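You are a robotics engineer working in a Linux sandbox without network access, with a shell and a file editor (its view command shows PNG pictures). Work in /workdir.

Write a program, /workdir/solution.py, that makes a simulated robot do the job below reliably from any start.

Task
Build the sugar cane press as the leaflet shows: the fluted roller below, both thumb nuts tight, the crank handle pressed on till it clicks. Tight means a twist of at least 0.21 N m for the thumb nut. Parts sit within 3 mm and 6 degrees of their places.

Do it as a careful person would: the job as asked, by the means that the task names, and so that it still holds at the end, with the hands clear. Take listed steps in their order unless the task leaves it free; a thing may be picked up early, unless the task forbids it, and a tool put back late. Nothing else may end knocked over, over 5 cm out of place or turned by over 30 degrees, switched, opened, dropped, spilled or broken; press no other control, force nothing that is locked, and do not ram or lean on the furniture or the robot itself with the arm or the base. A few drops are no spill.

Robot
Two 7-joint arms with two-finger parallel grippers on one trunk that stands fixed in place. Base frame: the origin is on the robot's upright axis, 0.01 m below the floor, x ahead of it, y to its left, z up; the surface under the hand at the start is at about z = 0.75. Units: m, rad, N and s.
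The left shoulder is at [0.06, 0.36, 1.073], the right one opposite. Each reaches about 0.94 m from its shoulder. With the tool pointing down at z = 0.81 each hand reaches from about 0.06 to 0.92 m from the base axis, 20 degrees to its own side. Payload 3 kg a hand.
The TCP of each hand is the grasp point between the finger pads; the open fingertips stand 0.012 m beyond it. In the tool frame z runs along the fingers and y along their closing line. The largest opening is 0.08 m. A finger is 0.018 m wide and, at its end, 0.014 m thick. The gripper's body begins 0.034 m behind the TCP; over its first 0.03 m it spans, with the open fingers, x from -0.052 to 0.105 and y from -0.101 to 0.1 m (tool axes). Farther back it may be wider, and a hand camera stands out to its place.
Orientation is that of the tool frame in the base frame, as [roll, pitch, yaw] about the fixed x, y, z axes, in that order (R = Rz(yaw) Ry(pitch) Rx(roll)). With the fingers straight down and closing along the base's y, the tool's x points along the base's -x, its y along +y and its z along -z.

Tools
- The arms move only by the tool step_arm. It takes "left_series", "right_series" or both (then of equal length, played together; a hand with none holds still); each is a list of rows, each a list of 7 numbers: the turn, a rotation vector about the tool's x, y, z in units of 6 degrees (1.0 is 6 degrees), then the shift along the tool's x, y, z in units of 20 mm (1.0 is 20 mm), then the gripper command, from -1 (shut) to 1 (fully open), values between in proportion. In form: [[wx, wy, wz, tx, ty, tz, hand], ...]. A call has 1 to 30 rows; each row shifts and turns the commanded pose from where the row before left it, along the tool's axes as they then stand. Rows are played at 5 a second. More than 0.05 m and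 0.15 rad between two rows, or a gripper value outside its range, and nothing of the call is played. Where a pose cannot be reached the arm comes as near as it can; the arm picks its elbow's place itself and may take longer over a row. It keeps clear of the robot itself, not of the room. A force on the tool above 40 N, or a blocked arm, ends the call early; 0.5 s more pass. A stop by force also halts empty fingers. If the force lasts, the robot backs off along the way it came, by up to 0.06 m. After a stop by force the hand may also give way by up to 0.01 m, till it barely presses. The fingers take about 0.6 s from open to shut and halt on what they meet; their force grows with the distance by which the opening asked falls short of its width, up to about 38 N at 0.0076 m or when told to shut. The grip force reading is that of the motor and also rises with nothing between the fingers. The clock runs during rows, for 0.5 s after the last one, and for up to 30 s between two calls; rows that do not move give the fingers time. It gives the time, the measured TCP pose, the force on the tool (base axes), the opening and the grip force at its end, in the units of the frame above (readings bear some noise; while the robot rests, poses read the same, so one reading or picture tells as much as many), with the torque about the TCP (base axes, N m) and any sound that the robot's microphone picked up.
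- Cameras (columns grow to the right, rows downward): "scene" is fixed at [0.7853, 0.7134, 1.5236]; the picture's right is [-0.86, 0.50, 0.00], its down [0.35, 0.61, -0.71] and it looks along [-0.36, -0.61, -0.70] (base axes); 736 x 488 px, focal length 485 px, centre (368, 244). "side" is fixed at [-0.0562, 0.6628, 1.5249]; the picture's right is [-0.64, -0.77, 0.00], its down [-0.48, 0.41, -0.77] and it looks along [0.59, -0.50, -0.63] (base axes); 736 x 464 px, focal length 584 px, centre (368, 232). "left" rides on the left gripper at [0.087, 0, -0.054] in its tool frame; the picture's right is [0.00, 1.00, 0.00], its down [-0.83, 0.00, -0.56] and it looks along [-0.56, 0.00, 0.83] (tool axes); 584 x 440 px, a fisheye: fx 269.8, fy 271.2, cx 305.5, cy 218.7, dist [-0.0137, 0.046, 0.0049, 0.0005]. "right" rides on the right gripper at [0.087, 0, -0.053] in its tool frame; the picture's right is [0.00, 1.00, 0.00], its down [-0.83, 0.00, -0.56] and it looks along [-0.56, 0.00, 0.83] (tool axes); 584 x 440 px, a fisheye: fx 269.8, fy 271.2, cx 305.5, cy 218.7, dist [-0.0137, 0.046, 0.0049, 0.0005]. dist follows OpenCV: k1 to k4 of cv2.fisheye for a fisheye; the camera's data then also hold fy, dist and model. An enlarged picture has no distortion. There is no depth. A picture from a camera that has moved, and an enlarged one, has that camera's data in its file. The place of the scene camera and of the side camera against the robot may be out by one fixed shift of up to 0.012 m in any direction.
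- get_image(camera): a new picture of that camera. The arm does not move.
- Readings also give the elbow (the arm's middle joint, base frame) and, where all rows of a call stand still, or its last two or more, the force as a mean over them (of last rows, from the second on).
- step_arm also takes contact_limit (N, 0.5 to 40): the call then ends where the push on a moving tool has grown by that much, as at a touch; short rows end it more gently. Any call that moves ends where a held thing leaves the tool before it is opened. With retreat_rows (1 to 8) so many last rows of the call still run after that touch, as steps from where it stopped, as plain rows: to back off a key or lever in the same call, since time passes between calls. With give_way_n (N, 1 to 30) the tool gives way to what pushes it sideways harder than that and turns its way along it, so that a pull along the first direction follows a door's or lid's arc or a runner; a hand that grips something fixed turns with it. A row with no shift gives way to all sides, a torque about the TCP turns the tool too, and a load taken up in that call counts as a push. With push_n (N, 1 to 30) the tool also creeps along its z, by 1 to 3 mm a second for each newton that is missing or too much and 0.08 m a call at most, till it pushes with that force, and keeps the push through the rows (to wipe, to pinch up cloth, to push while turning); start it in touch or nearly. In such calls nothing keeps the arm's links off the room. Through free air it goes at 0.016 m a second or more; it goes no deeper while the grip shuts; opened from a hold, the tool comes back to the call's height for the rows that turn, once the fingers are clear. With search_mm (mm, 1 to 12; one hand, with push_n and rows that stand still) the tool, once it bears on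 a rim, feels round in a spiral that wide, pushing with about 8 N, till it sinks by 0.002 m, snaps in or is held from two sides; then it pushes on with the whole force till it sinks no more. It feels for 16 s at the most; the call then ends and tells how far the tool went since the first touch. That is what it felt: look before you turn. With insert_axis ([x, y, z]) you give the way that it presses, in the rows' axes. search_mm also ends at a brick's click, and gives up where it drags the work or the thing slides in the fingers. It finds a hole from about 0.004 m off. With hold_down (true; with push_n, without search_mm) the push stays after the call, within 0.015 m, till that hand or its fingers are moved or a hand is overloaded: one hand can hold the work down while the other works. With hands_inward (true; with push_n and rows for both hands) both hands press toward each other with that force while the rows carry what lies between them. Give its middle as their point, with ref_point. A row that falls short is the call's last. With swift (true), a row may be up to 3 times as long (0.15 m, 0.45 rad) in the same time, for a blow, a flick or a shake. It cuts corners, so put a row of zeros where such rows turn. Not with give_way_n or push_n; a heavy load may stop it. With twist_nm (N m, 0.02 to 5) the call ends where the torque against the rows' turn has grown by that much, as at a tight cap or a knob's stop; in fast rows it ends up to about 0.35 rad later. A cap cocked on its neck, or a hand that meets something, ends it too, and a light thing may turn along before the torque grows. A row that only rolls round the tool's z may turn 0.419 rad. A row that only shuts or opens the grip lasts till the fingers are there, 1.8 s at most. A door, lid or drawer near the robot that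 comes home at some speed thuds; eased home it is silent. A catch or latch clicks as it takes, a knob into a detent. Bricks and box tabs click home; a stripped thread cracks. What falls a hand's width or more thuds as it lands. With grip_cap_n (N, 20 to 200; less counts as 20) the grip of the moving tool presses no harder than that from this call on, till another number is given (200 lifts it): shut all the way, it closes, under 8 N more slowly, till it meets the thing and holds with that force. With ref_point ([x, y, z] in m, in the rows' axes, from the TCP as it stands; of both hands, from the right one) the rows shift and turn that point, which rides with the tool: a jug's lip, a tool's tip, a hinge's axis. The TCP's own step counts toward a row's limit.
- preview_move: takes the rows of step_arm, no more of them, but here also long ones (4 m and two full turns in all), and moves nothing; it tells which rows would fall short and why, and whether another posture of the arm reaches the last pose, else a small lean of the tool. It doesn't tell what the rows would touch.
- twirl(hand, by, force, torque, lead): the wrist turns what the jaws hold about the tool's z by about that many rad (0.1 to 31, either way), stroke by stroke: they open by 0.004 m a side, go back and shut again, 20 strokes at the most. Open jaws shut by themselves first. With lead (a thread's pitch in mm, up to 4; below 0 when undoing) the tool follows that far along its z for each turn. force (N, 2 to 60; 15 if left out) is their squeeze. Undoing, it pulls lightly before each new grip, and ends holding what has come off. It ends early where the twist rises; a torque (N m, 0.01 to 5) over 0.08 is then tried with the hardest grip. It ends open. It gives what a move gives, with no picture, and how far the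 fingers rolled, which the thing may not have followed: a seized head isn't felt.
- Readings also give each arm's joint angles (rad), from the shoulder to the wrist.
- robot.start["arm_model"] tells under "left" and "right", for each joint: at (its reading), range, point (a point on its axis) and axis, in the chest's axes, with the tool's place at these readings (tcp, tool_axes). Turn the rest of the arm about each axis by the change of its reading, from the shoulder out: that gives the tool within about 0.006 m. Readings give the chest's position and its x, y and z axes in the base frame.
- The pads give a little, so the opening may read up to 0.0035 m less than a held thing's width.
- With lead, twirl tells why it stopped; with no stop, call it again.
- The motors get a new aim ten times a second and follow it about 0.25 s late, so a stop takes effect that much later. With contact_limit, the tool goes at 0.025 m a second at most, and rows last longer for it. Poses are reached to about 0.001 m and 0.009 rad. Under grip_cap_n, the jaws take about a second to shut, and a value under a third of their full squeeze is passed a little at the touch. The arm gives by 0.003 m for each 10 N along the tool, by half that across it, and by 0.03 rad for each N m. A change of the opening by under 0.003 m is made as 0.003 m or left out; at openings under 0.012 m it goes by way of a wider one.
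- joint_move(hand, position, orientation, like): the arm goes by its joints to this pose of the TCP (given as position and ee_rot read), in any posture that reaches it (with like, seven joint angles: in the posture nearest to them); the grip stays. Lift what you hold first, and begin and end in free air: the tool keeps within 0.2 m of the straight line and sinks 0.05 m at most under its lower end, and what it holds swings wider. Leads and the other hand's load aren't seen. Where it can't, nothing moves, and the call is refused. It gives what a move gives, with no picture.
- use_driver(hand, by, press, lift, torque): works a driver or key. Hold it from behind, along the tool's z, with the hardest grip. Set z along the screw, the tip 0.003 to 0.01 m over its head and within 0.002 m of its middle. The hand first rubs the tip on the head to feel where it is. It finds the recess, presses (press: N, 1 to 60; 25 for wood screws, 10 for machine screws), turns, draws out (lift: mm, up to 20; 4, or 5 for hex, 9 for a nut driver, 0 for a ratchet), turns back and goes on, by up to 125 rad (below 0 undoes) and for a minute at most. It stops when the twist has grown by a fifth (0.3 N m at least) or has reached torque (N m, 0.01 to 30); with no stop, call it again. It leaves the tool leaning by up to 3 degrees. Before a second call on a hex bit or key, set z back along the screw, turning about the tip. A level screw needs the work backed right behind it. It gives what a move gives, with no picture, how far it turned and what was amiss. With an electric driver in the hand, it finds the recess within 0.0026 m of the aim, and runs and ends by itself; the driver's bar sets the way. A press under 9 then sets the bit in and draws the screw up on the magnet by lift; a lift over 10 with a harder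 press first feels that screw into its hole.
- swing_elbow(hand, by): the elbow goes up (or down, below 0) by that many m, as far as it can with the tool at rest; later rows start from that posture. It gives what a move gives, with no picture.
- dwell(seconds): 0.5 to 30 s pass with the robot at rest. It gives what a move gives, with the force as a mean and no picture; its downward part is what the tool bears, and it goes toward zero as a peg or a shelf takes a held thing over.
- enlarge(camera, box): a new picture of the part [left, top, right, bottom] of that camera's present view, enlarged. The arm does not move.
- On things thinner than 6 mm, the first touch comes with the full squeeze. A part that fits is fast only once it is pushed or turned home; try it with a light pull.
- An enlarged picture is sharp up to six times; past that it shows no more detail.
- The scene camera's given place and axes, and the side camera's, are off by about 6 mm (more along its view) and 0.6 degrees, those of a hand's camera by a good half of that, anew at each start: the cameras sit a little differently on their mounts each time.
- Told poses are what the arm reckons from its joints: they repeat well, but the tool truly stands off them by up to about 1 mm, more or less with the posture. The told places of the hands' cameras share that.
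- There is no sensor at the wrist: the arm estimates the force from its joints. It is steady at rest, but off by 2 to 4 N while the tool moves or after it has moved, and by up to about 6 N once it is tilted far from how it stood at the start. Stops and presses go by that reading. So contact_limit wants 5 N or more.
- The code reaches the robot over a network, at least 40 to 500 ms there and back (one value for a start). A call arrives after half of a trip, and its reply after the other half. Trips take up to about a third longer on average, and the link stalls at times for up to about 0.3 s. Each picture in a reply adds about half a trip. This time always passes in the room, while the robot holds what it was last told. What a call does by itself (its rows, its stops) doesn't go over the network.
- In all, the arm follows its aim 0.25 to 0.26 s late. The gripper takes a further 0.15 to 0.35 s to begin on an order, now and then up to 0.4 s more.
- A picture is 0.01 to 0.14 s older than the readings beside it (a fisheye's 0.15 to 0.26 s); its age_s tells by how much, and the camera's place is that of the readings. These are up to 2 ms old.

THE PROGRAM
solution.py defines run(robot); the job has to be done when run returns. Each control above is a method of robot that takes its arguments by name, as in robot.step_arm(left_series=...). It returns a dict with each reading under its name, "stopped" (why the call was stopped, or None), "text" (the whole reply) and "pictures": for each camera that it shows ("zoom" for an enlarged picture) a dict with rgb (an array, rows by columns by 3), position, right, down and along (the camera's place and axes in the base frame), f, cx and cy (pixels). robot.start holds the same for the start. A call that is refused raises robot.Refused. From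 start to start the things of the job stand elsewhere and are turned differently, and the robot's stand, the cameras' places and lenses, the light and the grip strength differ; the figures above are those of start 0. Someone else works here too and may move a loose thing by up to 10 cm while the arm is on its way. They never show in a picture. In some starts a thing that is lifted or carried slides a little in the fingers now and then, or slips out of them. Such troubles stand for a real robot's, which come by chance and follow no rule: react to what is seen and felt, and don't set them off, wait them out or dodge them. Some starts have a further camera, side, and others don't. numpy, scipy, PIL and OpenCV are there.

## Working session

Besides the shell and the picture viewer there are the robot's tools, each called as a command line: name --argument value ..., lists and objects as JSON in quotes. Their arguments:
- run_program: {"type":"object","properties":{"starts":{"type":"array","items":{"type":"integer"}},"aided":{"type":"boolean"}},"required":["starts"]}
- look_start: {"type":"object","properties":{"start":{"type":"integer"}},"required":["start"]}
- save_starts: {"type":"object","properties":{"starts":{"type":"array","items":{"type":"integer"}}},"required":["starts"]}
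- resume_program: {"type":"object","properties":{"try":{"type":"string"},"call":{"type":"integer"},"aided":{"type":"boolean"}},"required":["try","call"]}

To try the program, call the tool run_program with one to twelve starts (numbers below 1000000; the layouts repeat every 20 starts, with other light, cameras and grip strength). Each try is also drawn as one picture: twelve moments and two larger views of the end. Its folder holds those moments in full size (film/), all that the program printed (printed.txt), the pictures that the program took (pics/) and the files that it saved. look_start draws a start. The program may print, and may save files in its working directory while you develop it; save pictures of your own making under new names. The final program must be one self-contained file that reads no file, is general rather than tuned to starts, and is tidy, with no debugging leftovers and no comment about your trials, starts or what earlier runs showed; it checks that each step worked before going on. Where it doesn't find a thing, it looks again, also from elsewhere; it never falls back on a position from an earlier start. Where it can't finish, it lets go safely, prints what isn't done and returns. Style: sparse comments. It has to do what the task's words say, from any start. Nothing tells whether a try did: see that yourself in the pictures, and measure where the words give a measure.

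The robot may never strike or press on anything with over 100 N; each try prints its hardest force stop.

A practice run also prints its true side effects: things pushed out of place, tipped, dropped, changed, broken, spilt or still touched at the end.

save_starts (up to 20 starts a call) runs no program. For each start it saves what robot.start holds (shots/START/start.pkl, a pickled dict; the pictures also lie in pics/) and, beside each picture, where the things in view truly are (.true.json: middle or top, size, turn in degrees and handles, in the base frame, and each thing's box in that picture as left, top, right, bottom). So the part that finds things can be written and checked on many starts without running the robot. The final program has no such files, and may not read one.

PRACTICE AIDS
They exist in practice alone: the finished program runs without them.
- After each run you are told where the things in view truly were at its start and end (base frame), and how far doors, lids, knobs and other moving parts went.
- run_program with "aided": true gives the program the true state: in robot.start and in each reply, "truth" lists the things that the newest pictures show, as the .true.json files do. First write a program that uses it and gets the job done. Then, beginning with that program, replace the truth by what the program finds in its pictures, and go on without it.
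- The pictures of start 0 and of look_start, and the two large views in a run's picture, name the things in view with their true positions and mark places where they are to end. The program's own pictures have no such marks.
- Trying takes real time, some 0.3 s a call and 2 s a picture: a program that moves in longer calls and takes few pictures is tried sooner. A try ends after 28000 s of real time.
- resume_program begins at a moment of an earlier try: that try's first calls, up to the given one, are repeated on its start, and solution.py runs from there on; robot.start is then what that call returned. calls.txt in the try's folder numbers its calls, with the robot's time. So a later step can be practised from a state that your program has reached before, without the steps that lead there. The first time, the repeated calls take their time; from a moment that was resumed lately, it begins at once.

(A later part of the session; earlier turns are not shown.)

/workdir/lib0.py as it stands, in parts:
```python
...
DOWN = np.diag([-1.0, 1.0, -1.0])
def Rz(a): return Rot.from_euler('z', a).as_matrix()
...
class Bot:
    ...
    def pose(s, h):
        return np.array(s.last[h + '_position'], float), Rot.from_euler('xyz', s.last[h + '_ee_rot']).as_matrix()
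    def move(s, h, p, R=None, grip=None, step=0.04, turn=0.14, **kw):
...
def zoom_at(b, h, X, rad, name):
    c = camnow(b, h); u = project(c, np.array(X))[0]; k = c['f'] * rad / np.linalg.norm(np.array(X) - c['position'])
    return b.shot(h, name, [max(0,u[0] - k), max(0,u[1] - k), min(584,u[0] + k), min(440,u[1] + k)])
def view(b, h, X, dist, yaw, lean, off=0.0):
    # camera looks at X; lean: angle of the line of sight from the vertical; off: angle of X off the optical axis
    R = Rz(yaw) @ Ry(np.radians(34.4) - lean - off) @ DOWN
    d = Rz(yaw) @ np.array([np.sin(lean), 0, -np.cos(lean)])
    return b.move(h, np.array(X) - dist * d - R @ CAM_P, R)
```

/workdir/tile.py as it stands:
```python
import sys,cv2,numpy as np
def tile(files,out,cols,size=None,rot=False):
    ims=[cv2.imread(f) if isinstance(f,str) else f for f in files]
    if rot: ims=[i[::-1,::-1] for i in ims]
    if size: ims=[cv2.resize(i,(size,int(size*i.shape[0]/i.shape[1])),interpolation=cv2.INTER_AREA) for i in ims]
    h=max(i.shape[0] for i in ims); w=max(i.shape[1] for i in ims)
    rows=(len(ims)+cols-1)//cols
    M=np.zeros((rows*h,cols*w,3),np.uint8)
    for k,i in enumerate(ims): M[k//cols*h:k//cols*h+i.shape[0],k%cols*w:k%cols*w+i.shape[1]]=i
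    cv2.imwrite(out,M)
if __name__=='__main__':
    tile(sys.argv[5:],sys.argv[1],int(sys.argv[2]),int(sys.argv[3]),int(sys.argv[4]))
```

run_program --starts '[0]' --aided true

```text
start 0: the program ran to its end; ended at 67 s after 62 calls; force stops 0; side effects: none; picture: runs/006_start0/film.png
truly, at the start (base frame, m): juice pan middle [0.348, 0.279, 0.764], turned 4.0 degrees; fluted roller middle [0.557, -0.274, 0.781], turned -180.0 degrees; smooth roller middle [0.639, -0.247, 0.781], turned -177.0 degrees; tall block middle [0.331, 0.085, 0.776], turned -156.0 degrees; short block middle [0.356, 0.153, 0.761], turned 25.0 degrees; tall block middle [0.438, 0.405, 0.776], turned 157.0 degrees; short block middle [0.528, 0.49, 0.761], turned 61.0 degrees; top bridge middle [0.559, 0.25, 0.763], turned 171.0 degrees; feed plate middle [0.539, 0.38, 0.806], turned -105.0 degrees; thumb nut middle [0.428, -0.368, 0.76], turned -51.0 degrees; thumb nut middle [0.545, -0.143, 0.76], turned -168.0 degrees; crank handle middle [0.415, -0.225, 0.762], turned 25.0 degrees; cane press leaflet middle [0.826, -0.058, 0.882], turned -84.0 degrees; plate rest middle [0.539, 0.38, 0.762], turned -105.0 degrees; roller rest middle [0.597, -0.252, 0.756], turned -84.0 degrees
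truly, at the end (base frame, m): juice pan middle [0.348, 0.279, 0.764], turned 4.0 degrees; fluted roller middle [0.557, -0.274, 0.781], turned -180.0 degrees; smooth roller middle [0.639, -0.247, 0.781], turned -177.0 degrees; tall block middle [0.331, 0.085, 0.776], turned -156.0 degrees; short block middle [0.356, 0.153, 0.761], turned 25.0 degrees; tall block middle [0.438, 0.405, 0.776], turned 157.0 degrees; short block middle [0.528, 0.49, 0.761], turned 61.0 degrees; top bridge middle [0.559, 0.25, 0.763], turned 171.0 degrees; feed plate middle [0.539, 0.38, 0.806], turned -105.0 degrees; thumb nut middle [0.428, -0.368, 0.76], turned -51.0 degrees; thumb nut middle [0.545, -0.143, 0.76], turned -168.0 degrees; crank handle middle [0.415, -0.225, 0.762], turned 25.0 degrees; barrel cap middle [0.333, 0.775, 0.763], turned -86.0 degrees; palm knob middle [0.35, 0.686, 0.767], turned -86.0 degrees; press plunger middle [0.326, 0.864, 0.798], turned -86.0 degrees; catch pan middle [0.456, 0.778, 0.764], turned -74.0 degrees
```

```bash
cd /workdir; cut -c1-700 $(ls -d runs/* | tail -1)/log.txt;  python3 tile.py pics/a.png 4 480 0 $(ls -d runs/* | tail -1)/{hand,fing}_*.png
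```

```text
arrive [ 0.   0.5 -0.1] [-0.59 -2.   -0.59] [0.1, -1.0, 2.0] 0.08 0.1 1.4
dwell [ 0.1  0.5 -0.1] [-0.59  0.   -1.59] [-0.1, -1.2, 1.6] 0.08 0.1 2.5
dwell [ 0.   0.5 -0.1] [-0.59  0.   -0.59] [-0.2, -1.2, 1.7] 0.08 0.0 3.5
dwell [ 0.   0.5 -0.1] [-0.59  0.   -0.59] [-0.1, -1.1, 1.6] 0.08 0.1 4.6
zero [ 0.   0.5 -0.1] [-0.59  0.   -0.59] [0.0, -1.2, 1.7] 0.08 0.1 5.4
zero [ 0.   0.5 -0.1] [-0.59  0.   -0.59] [-0.1, -1.2, 1.6] 0.08 0.0 6.2
zero [ 0.   0.5 -0.1] [-0.59  0.   -0.59] [0.0, -1.1, 1.5] 0.08 0.1 6.9
zero [ 0.   0.5 -0.1] [-0.59  0.   -0.59] [-0.1, -1.2, 1.6] 0.08 0.0 7.7
y+.3 [ 0.   0.5 -0.1] [-0.59  0.   -0.59] [0.0, -1.2, 1.7] 0.08 0.1 8.5
y+.3 [ 0.   0.5 -0.1] [-0.59  0.   -0.59] [0.0, -1.2, 1.7] 0.08 0.0 9.3
y+.3 [ 0.5  1.2 -0.1] [-0.59  0.   -0.59] [0.2, -1.5, 1.6] 0.08 0.1 10.0
y+.3 [ 0.4  1.2 -0.2] [-0.59  0.   -1.59] [0.1, -1.6, 1.6] 0.08 0.0 10.8
y+.3 [-0.6  1.6 -0.4] [-0.59  0.   -1.59] [0.3, -1.4, 1.2] 0.08 0.1 11.6
y+.3 [-0.5  1.6 -0.3] [-0.59  0.   -1.59] [0.2, -1.5, 1.2] 0.08 0.0 12.4
y-.3 [-0.5  1.6 -0.3] [-0.59  0.   -1.59] [0.2, -1.6, 1.1] 0.08 0.0 13.1
y-.3 [-0.5  1.6 -0.3] [-0.59  0.   -1.59] [0.2, -1.4, 1.3] 0.08 0.0 13.9
y-.3 [ 0.7  1.2 -0.5] [-0.59  0.   -1.59] [-0.6, -1.5, 1.5] 0.08 0.0 14.8
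y-.3 [ 0.6  1.2 -0.6] [-0.59  0.   -1.59] [-0.5, -1.5, 1.4] 0.08 0.1 15.5
y-.3 [-0.1  0.2 -0.3] [-0.59  0.   -1.59] [-0.7, -1.7, 1.5] 0.08 0.1 16.3
y-.3 [-0.1  0.3 -0.3] [-0.59  0.   -1.59] [-0.6, -1.7, 1.4] 0.08 0.1 17.1
corr [-0.1  0.3 -0.3] [-0.59  0.   -1.59] [-0.7, -1.7, 1.4] 0.08 0.1 17.9
corr [-0.1  0.3 -0.3] [-0.59  0.   -1.59] [-0.7, -1.6, 1.3] 0.08 0.0 18.6
corr [ 0.3 -1.1  0.9] [-0.59  0.   -1.59] [0.2, -0.4, 0.7] 0.08 0.1 19.4
corr [-0.1  0.6 -0.5] [-0.59 -0.    8.59] [-0.1, -1.3, 0.3] 0.08 0.0 20.2
corr [-0.1  0.6 -0.5] [0.41 0.   0.41] [-0.1, -1.2, 0.5] 0.08 0.1 21.0
corr [ 0.3 -1.   0.8] [ 0.41 -0.   -1.59] [-0.8, -0.7, 0.0] 0.08 0.0 21.7
down20 [  0.3  -0.9 -19.8] [0.41 0.   0.41] [0.0, -0.9, 2.8] 0.08 0.1 24.3
up20 [-0.2 -0.9  0.7] [0.41 0.   0.41] [1.7, -1.5, -1.5] 0.08 0.0 26.9
down20 [ -0.2  -0.9 -19.5] [0.41 0.   0.41] [-2.4, -1.0, 2.6] 0.08 0.0 29.5
up20 [-0.3 -1.   0.3] [0.41 0.   0.41] [-0.5, -1.5, -0.8] 0.08 0.1 32.1
down20 [  0.2  -0.2 -19.7] [0.41 0.   0.41] [-0.8, -1.7, -0.1] 0.08 0.1 34.6
up20 [ 0.4 -0.8  0.7] [0.41 0.   0.41] [-1.0, -2.7, -1.7] 0.08 0.1 37.2
down2 [ 0.5 -1.  -1.4] [0.41 0.   0.41] [-1.3, -2.3, 0.5] 0.08 0.0 38.0
down2 [ 0.5 -0.9 -3.4] [0.41 0.   0.41] [-0.8, -2.2, 1.6] 0.08 0.1 38.8
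down2 [ 0.4 -1.1 -5.5] [0.41 0.   0.41] [-1.4, -2.8, 1.2] 0.08 0.0 39.5
down2 [ 0.5 -0.9 -7.4] [0.41 0.   0.41] [-1.0, -2.9, 1.4] 0.08 0.1 40.3
down2 [ 0.2 -1.  -9.4] [0.41 0.   0.41] [-1.1, -3.0, 0.1] 0.08 0.0 41.1
down2 [  0.4  -0.9 -11.7] [0.41 0.   0.41] [0.2, -2.1, 0.6] 0.08 0.1 41.9
down4c [  0.4  -1.  -15.3] [0.41 0.   0.41] [0.4, -1.8, 0.8] 0.08 0.1 42.9
down4c [  0.7  -0.8 -19.3] [0.41 0.   0.41] [-0.6, -2.9, 0.2] 0.08 0.0 43.8
down4c [  0.2  -0.8 -23.2] [0.41 0.   0.41] [-0.3, -2.3, -0.2] 0.08 0.2 44.8
out and back [  0.4  -1.  -23.4] [1.59 2.   0.41] [-2.5, -0.5, 0.8] 0.08 0.1 47.0
out and back [  0.4  -1.4 -23.6] [1.59 2.   0.41] [0.4, -2.0, 0.7] 0.08 0.0 49.2
out and back [ -0.2  -0.6 -23.2] [1.59 2.   0.41] [-0.4, -1.1, -0.5] 0.08 0.1 51.3
grip 0.5 [ -0.2  -0.6 -23.3] [1.59 0.   0.41] [-0.4, -1.6, -0.6] 0.06 0.0 52.5
grip 0 [ -0.2  -0.6 -23.3] [1.59 0.   0.41] [-0.5, -1.7, -0.5] 0.04 0.1 53.8
grip -0.5 [ -0.2  -0.6 -23.3] [1.59 0.   0.41] [-0.4, -1.6, -0.5] 0.02 0.2 55.1
grip -1 [ -0.2  -0.6 -23.3] [1.59 0.   0.41] [-0.3, -1.7, -0.5] 0.0 29.5 56.4
time_s: 56.4
left_position: [0.4949, 0.3464, 1.1722]
left_ee_rot: [-3.142, 0.0, 3.142]
left_wrist_force: [0.5, 0.2, -0.7]
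left_mean force: [0.49, 0.18, -0.62]
left_moment: [-0.08, -0.2, -0.04]
left_width: 0.08
left_finger_force: 0.1
left_joint angles: [0.077, -0.394, -0.038, 2.22, -0.016, 1.316, 0.045]
left_elbow: [0.015, 0.3668, 1.396]
right_position: [0.4998, -0.1506, 1.0267]
right_ee_rot: [3.14, 0.0, 3.142]
right_wrist_force: [-0.3, -1.7, -0.5]
right_mean force: [-0.38, -1.62, -0.58]
right_moment: [0.07, 0.04, -0.15]
right_width: 0.0
right_finger_force: 29.5
right_joint angles: [0.3, -0.127, 0.141, 2.337, 0.024, 0.93, 0.426]
right_elbow: [0.0952, -0.337, 1.397]
right joints allow a turn about the tool's z of: [1.571, -4.014]
chest position: [0.0, -0.0, 1.0731]
chest axes: [[1.0, 0.0, 0.0], [0.0, 1.0, 0.0], [0.0, 0.0, 1.0]]
{'stopped': None, 'text': 'right hand would fall short: row 1 (row 1: joint 2, 7 at its end (1 is at the shoulder); short by 0.002 m and 0.611 rad; another posture of the arm reaches the last pose)', 'right hand would fall short': 'row 1 (row 1: joint 2, 7 at its end (1 is at the shoulder); short by 0.002 m and 0.611 rad; another posture of the arm reaches the last pose)', 'truth': [{'name': 'juice pan', 'centre': [0.348, 0.279, 0.764], 'size': [0.082, 0.13, 0.028], 'yaw': 4.0, 'tilt': 0, 'foot_top_z': [0.75, 0.778]}, {'name': 'fluted roller', 'centre': [0.557, -0.274, 0.781], 'size': [0.047, 0.047, 0.187], 'yaw': -180.0, 'tilt': 90, 'foot_top_z': [0.757, 0.805]}, {'name': 'smooth roller', '
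{'stopped': None, 'text': 'every row is in reach', 'every row is in reach': '', 'truth': [{'name': 'juice pan', 'centre': [0.348, 0.279, 0.764], 'size': [0.082, 0.13, 0.028], 'yaw': 4.0, 'tilt': 0, 'foot_top_z': [0.75, 0.778]}, {'name': 'fluted roller', 'centre': [0.557, -0.274, 0.781], 'size': [0.047, 0.047, 0.187], 'yaw': -180.0, 'tilt': 90, 'foot_top_z': [0.757, 0.805]}, {'name': 'smooth roller', 'centre': [0.639, -0.247, 0.781], 'size': [0.047, 0.047, 0.152], 'yaw': -177.0, 'tilt': 90, 'foot_top_z': [0.757, 0.805]}, {'name': 'tall block', 'centre': [0.331, 0.085, 0.776], 'size': [0.022, 0.038, 0.053], 'yaw': -156.0, 'tilt': 0, 'foot_top_z': [0.75, 0.803]}, {'name': 'short block', 'centre
```

View /workdir/pics/a.png

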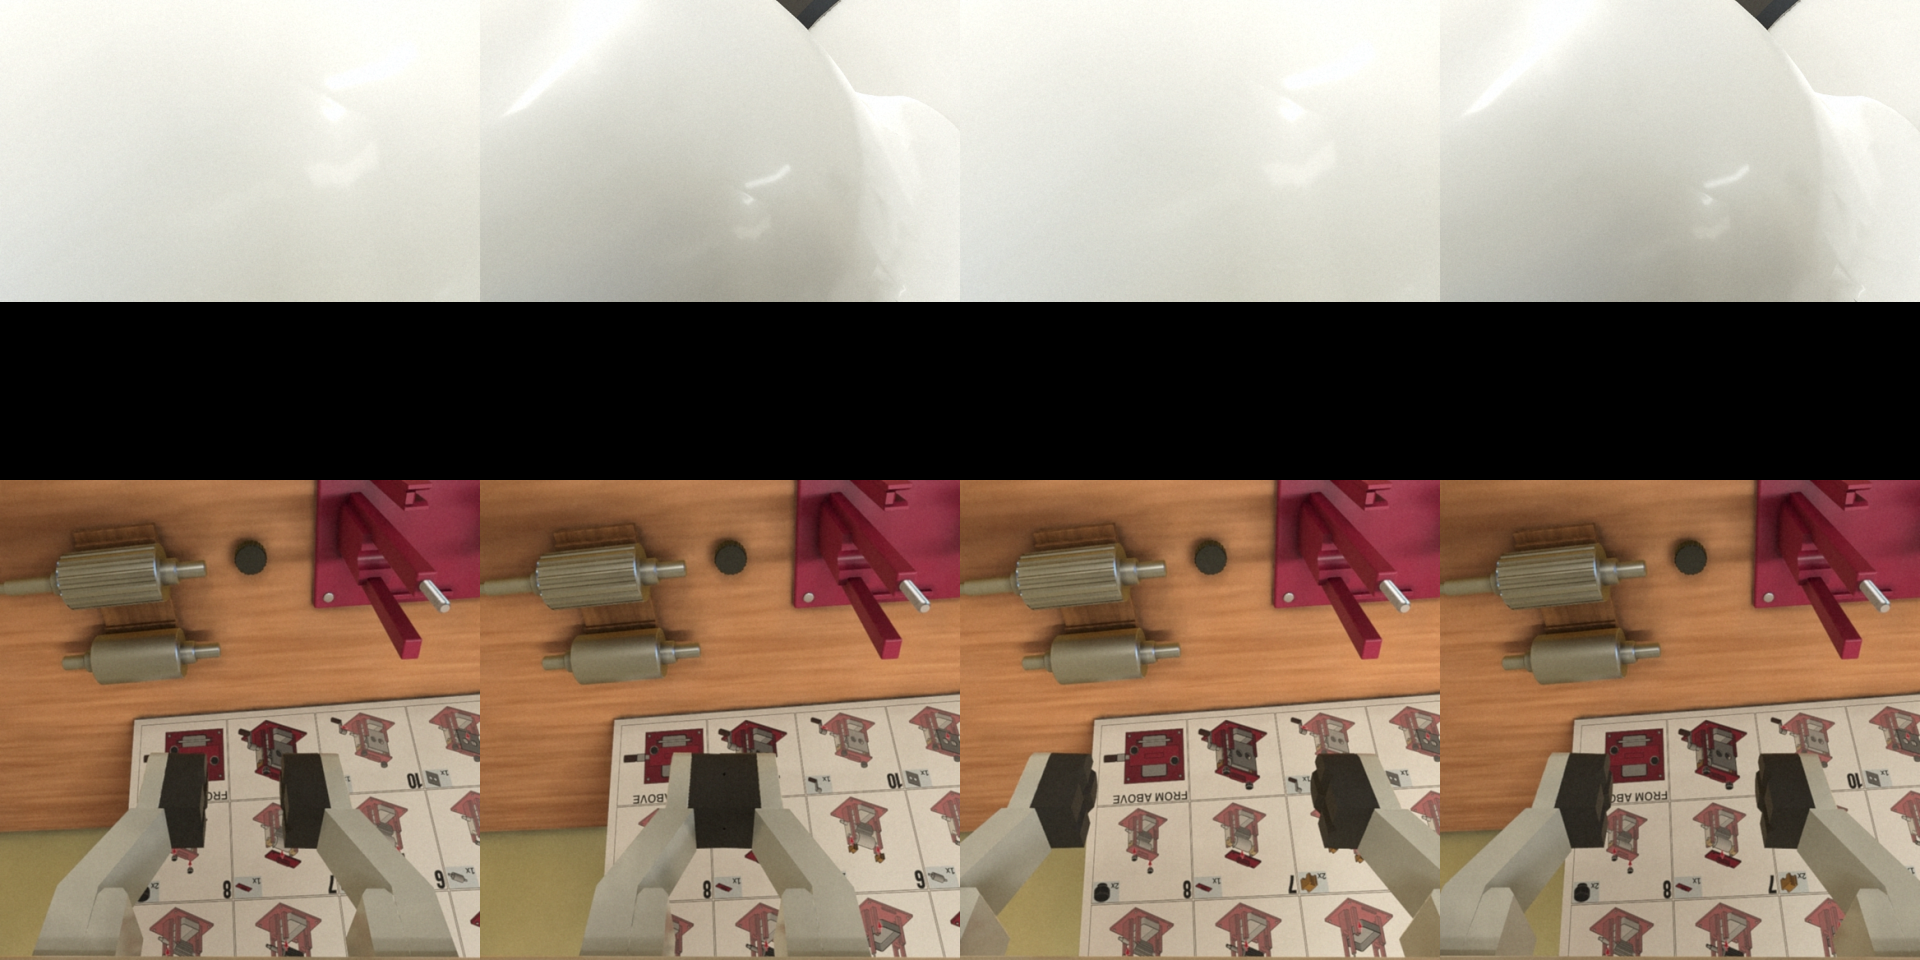

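```bash
cd /workdir; cat lib0.py > solution.py; cat >> solution.py <<'E'
def run(robot):
    np.set_printoptions(precision=1, suppress=True, linewidth=150)
    b = Bot(robot); h = 'right'
    f = open('log.txt', 'w')
    P = np.array([0.5, -0.05, 1.05])
    b.move(h, P, DOWN)
    q0 = np.array(b.last[h + '_joint angles']); cmd = np.zeros(6); data = []
    def show(t):
        p, R = b.pose(h); e = np.r_[(p - P) * 1000, Rot.from_matrix(R @ DOWN.T).as_rotvec() * 1000]
        dq = np.round((np.array(b.last[h + '_joint angles']) - q0) * 1000).astype(int)
        data.append((t, cmd.copy(), e, dq))
        print(t, ' '.join(f'{x:.1f}' for x in e - cmd), dq, file=f)
    def rows(ds, **k):
        rs = []
        for d in ds:
            d = np.r_[d, np.zeros(6 - len(d))]; cmd[:] += d
            rs.append([*(DOWN @ d[3:] / 1000 / np.radians(6)), *(DOWN @ d[:3] / 20), 1.0])
        b.last = robot.step_arm(right_series=[[float(x) for x in r] for r in rs], **k)
    for i in range(20): rows([[0, 0.25, 0]]); show('y')
    for i in range(12): rows([[0, 0, 0, 0, 0, 3]]); show('yaw')
    for i in range(8): rows([[0, 0, 0, 0, 0, -3]]); show('-yaw')
    for i in range(8): rows([[0, 0, 5]] * 2 + [[0, 0, -2]] * 5); show('updown')
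    for i in range(10): rows([[0, 0.2, 5], [0, 0, 5]] + [[0, 0, -2]] * 5); show('updown y')
    for i in range(10): rows([[5, 5.2, 5, 30, 30, 30], [0,0,0]] + [[-1, -1, -1, -6, -6, -6]] * 5); show('all y')
    for i in range(14): rows([[0, 0, -0.5]]); show('z')
    pickle.dump(data, open('data.pkl', 'wb')); f.close()
    b.move(h, np.array([0.5, -0.05, 1.05]), DOWN, grip=-0.5)
    X = np.array([0.5, -0.05, 1.10])
    view(b, 'left', X, 0.4, -np.pi / 2, np.radians(90), 0.15)
    for i in range(2):
        b.move(h, P, Rz(-np.pi / 2 * i) @ DOWN)
        print(b.pose(h))
        zoom_at(b, 'left', P + [0, 0, 0.02], 0.06, f'hand_{i}0')
        zoom_at(b, 'left', P + [0, 0, 0.1], 0.16, f'hand_{i}1')
    pickle.dump(b.shots, open('shots.pkl', 'wb'))
E
```

```text
(no output)
```

run_program --starts '[0]' --aided true

```text
start 0: the program ran to its end; ended at 111 s after 91 calls; force stops 0; side effects: none; picture: runs/007_start0/film.png
truly, at the start (base frame, m): juice pan middle [0.348, 0.279, 0.764], turned 4.0 degrees; fluted roller middle [0.557, -0.274, 0.781], turned -180.0 degrees; smooth roller middle [0.639, -0.247, 0.781], turned -177.0 degrees; tall block middle [0.331, 0.085, 0.776], turned -156.0 degrees; short block middle [0.356, 0.153, 0.761], turned 25.0 degrees; tall block middle [0.438, 0.405, 0.776], turned 157.0 degrees; short block middle [0.528, 0.49, 0.761], turned 61.0 degrees; top bridge middle [0.559, 0.25, 0.763], turned 171.0 degrees; feed plate middle [0.539, 0.38, 0.806], turned -105.0 degrees; thumb nut middle [0.428, -0.368, 0.76], turned -51.0 degrees; thumb nut middle [0.545, -0.143, 0.76], turned -168.0 degrees; crank handle middle [0.415, -0.225, 0.762], turned 25.0 degrees; cane press leaflet middle [0.826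, -0.058, 0.882], turned -84.0 degrees; plate rest middle [0.539, 0.38, 0.762], turned -105.0 degrees; roller rest middle [0.597, -0.252, 0.756], turned -84.0 degrees
truly, at the end (base frame, m): juice pan middle [0.348, 0.279, 0.764], turned 4.0 degrees; fluted roller middle [0.557, -0.274, 0.781], turned -180.0 degrees; smooth roller middle [0.639, -0.247, 0.781], turned -177.0 degrees; tall block middle [0.331, 0.085, 0.776], turned -156.0 degrees; short block middle [0.356, 0.153, 0.761], turned 25.0 degrees; tall block middle [0.438, 0.405, 0.776], turned 157.0 degrees; short block middle [0.528, 0.49, 0.761], turned 61.0 degrees; top bridge middle [0.559, 0.25, 0.763], turned 171.0 degrees; feed plate middle [0.539, 0.38, 0.806], turned -105.0 degrees; thumb nut middle [0.428, -0.368, 0.76], turned -51.0 degrees; thumb nut middle [0.545, -0.143, 0.76], turned -168.0 degrees; crank handle middle [0.415, -0.225, 0.762], turned 25.0 degrees; roller rest middle [0.597, -0.252, 0.756], turned -84.0 degrees; cane press leaflet middle [0.826, -0.058, 0.882], turned -84.0 degrees; plate rest middle [0.539, 0.38, 0.762], turned -105.0 degrees
(array([ 0.5, -0.1,  1. ]), array([[-1., -0., -0.],
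       [-0.,  1., -0.],
       [ 0., -0., -1.]]))
(array([ 0.5, -0.1,  1.1]), array([[ 0.,  1.,  0.],
       [ 1., -0., -0.],
       [-0.,  0., -1.]]))
```

```bash
cd /workdir; R=$(ls -d runs/* | tail -1); tr -s ' ' < $R/log.txt;  python3 tile.py pics/a.png 2 584 1 $R/hand_*.png
```

```text
y 0.3 -0.1 -0.2 -0.6 0.0 -1.6 [ 0 0 -2 -2 2 2 -3]
y 0.3 -0.4 -0.2 -0.6 0.0 -1.6 [ 0 0 -2 -2 2 2 -3]
y -0.2 0.7 -0.7 -0.6 0.0 -0.6 [ 1 2 0 -4 2 2 0]
y -0.1 0.3 -0.6 -0.6 0.0 -1.6 [ 1 0 0 -4 2 2 0]
y -0.1 0.1 -0.6 -0.6 0.0 -1.6 [ 1 0 0 -4 2 2 0]
y -0.1 -0.2 -0.6 -0.6 0.0 -1.6 [ 1 0 0 -4 2 2 0]
y -0.1 -0.4 -0.6 -0.6 0.0 -1.6 [ 1 0 0 -4 2 2 0]
y -0.1 -0.7 -0.6 -0.6 0.0 -1.6 [ 1 0 0 -4 2 2 0]
y 0.2 0.1 -0.5 -0.6 0.0 -0.6 [ 1 3 0 -7 0 2 2]
y 0.2 -0.2 -0.4 -0.6 0.0 -1.6 [ 1 3 0 -6 0 2 2]
y 0.2 -0.5 -0.4 -0.6 0.0 -1.6 [ 1 3 0 -6 0 2 2]
y 0.2 -0.7 -0.4 -0.6 0.0 -1.6 [ 1 3 0 -6 0 2 2]
y -0.7 -0.4 -0.5 -0.6 0.0 -0.6 [ 1 2 1 -6 2 2 2]
y 0.0 0.0 -0.6 -0.6 0.0 -1.6 [ 1 5 1 -7 0 4 4]
y -0.2 -0.6 -0.4 -0.6 0.0 -1.6 [ 1 3 1 -7 0 2 4]
y -0.2 -0.9 -0.4 -0.6 0.0 -1.6 [ 1 3 1 -7 0 2 4]
y 0.2 -0.2 -0.4 -0.6 0.0 -0.6 [ 3 7 1 -11 0 4 4]
y 0.3 -0.6 -0.4 -0.6 0.0 -1.6 [ 3 7 1 -11 0 4 4]
y 0.3 -0.8 -0.4 -0.6 0.0 -0.6 [ 3 7 1 -11 0 4 4]
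y 0.3 -1.1 -0.4 -0.6 0.0 -1.6 [ 3 7 1 -11 0 4 4]
yaw 0.3 -1.1 -0.4 -0.6 0.0 -4.6 [ 3 7 1 -11 0 4 4]
yaw 0.3 -1.1 -0.4 -0.6 -0.0 2.6 [ 3 7 1 -11 0 4 -5]
yaw 0.3 -1.1 -0.4 -0.6 -0.0 -0.4 [ 3 7 1 -11 0 4 -5]
yaw 0.3 -1.1 -0.4 -0.6 -0.0 -3.4 [ 3 7 1 -11 0 4 -5]
yaw 0.3 -1.1 -0.5 -0.6 -0.0 2.6 [ 3 7 1 -11 0 4 -14]
yaw 0.2 -1.1 -0.5 -0.6 -0.0 -0.4 [ 3 7 1 -9 0 4 -14]
yaw 0.2 -1.1 -0.5 -0.6 -0.0 -3.4 [ 3 7 1 -9 0 4 -14]
yaw 0.2 -1.0 -0.5 0.4 0.0 2.6 [ 3 7 1 -9 0 4 -23]
yaw 0.2 -1.1 -0.5 0.4 0.0 -0.4 [ 3 7 1 -9 0 4 -23]
yaw 0.2 -1.1 -0.5 0.4 0.0 -3.4 [ 3 7 1 -9 0 4 -23]
yaw 0.2 -1.0 -0.5 -0.6 -0.0 1.6 [ 3 7 1 -9 0 4 -31]
yaw 0.2 -1.0 -0.5 -0.6 -0.0 -1.4 [ 3 7 1 -9 0 4 -31]
-yaw 0.2 -1.1 -0.5 -0.6 -0.0 1.6 [ 3 7 1 -9 0 4 -31]
-yaw 0.2 -1.0 -0.5 -0.6 -0.0 4.6 [ 3 7 1 -9 0 4 -31]
-yaw 0.2 -1.0 -0.5 -0.4 -0.0 -0.4 [ 3 7 3 -9 0 4 -21]
-yaw 0.2 -1.0 -0.5 -0.4 -0.0 2.6 [ 1 7 3 -9 0 4 -23]
-yaw 0.2 -1.0 -0.5 -0.4 -0.0 5.6 [ 3 7 3 -9 0 4 -23]
-yaw 0.1 -1.0 -0.5 0.4 0.0 -2.4 [ 1 7 3 -9 0 4 -12]
-yaw 0.2 -1.0 -0.5 0.4 0.0 2.6 [ 1 7 3 -9 0 4 -14]
-yaw 0.2 -1.0 -0.5 0.4 0.0 5.6 [ 1 7 3 -9 0 4 -14]
updown 0.1 -0.7 -0.2 0.4 0.0 5.6 [ 1 7 3 -11 0 6 -14]
updown 0.2 -0.6 -0.3 0.4 0.0 5.6 [ 1 7 3 -11 0 6 -12]
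updown 0.2 -0.7 -0.6 0.4 0.0 5.6 [ 1 7 5 -11 0 4 -12]
updown -0.3 -0.3 -0.4 0.4 0.0 5.6 [ 1 7 5 -11 0 4 -12]
updown -0.2 -0.2 -0.8 0.4 0.0 5.6 [ 0 7 7 -11 0 4 -12]
updown -0.2 -0.8 0.3 0.4 0.0 5.6 [ 0 5 7 -11 0 6 -12]
updown 0.0 -0.7 -0.9 0.4 0.0 5.6 [ 0 7 7 -9 0 4 -12]
updown 0.0 -0.8 -0.2 0.4 0.0 5.6 [ -2 7 7 -11 0 6 -12]
updown y 0.1 -1.0 -0.2 0.4 0.0 5.6 [ -2 7 8 -11 0 6 -12]
updown y 0.1 -1.1 -0.4 0.4 0.0 5.6 [ -2 7 8 -11 0 4 -12]
updown y -0.1 -0.9 -0.2 0.4 0.0 5.6 [ -2 7 8 -11 0 6 -12]
updown y 0.0 -0.9 -0.7 0.4 0.0 5.6 [ -4 7 10 -11 0 4 -10]
updown y 0.1 -1.0 -0.5 0.4 0.0 5.6 [ -4 8 10 -13 0 4 -10]
updown y 0.3 -1.1 -0.7 0.4 0.0 5.6 [ -4 8 10 -13 -2 4 -10]
updown y -0.1 -1.0 -0.7 0.4 0.0 5.6 [ -4 8 12 -13 0 4 -10]
updown y 0.3 -1.0 -0.2 0.4 0.0 5.6 [ -6 8 12 -14 -2 6 -10]
updown y -0.2 -1.1 -0.9 0.4 0.0 5.6 [ -6 8 14 -13 -2 4 -10]
updown y 0.3 -0.9 -0.5 0.4 0.0 5.6 [ -6 10 14 -16 -2 6 -9]
all y -0.1 -0.3 0.2 -1.6 2.0 1.6 [ -6 12 15 -20 -2 11 -5]
all y 0.2 -0.5 -0.2 1.6 -2.0 0.6 [ -6 10 15 -14 0 2 -3]
all y -0.7 -0.8 -0.3 6.6 2.0 1.6 [ -7 7 14 -11 7 0 -10]
all y 0.4 -0.8 -0.3 6.6 2.0 1.6 [ -7 10 14 -14 7 0 -10]
all y 0.2 -0.9 -0.3 8.6 3.1 5.6 [ -7 10 14 -14 10 2 -17]
all y 0.1 -0.5 0.0 1.6 3.0 1.6 [ -6 14 15 -20 2 9 -5]
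all y 0.1 -1.2 0.2 4.6 2.0 -1.4 [ -7 10 15 -14 3 4 -5]
all y 0.3 -0.9 -0.2 8.6 5.1 3.6 [ -7 12 15 -16 10 4 -16]
all y -0.2 -0.5 -0.6 1.5 7.0 7.6 [ -7 15 17 -21 3 11 -12]
all y -0.2 -0.3 -0.2 8.5 7.1 7.6 [ -7 14 17 -20 10 6 -16]
z 0.1 -0.3 0.4 8.5 5.1 7.6 [ -7 14 17 -20 10 6 -17]
z 0.2 -0.3 -0.3 8.5 7.1 7.6 [ -7 15 17 -18 10 2 -17]
z 0.2 -0.3 0.3 8.5 5.1 7.6 [ -7 15 17 -18 10 4 -17]
z 0.0 -0.3 -0.1 8.5 7.1 7.6 [ -7 15 17 -16 10 0 -16]
z 0.0 -0.3 0.5 8.5 5.1 7.6 [ -7 15 17 -16 10 0 -16]
z 0.1 -0.2 -0.3 8.5 7.1 7.6 [ -7 17 17 -16 10 -1 -16]
z 0.1 -0.2 0.3 8.5 5.1 7.6 [ -7 17 17 -16 10 -1 -16]
z 0.1 -0.2 -0.2 8.5 5.1 7.6 [ -7 17 17 -14 10 -5 -16]
z 0.1 -0.2 0.4 8.5 5.1 7.6 [ -7 17 17 -14 10 -5 -16]
z 0.1 -0.1 -0.1 8.5 5.1 7.6 [ -7 19 17 -13 10 -7 -16]
z 0.0 -0.1 0.4 8.5 5.1 7.6 [ -7 19 17 -13 10 -7 -16]
z 0.0 -0.4 0.1 8.5 5.1 7.6 [ -7 21 17 -11 9 -8 -16]
z 0.1 -0.4 -0.6 8.5 7.1 7.6 [ -7 21 17 -9 9 -12 -16]
z 0.0 -0.4 -0.1 8.5 5.1 7.6 [ -7 21 17 -9 9 -12 -16]
```

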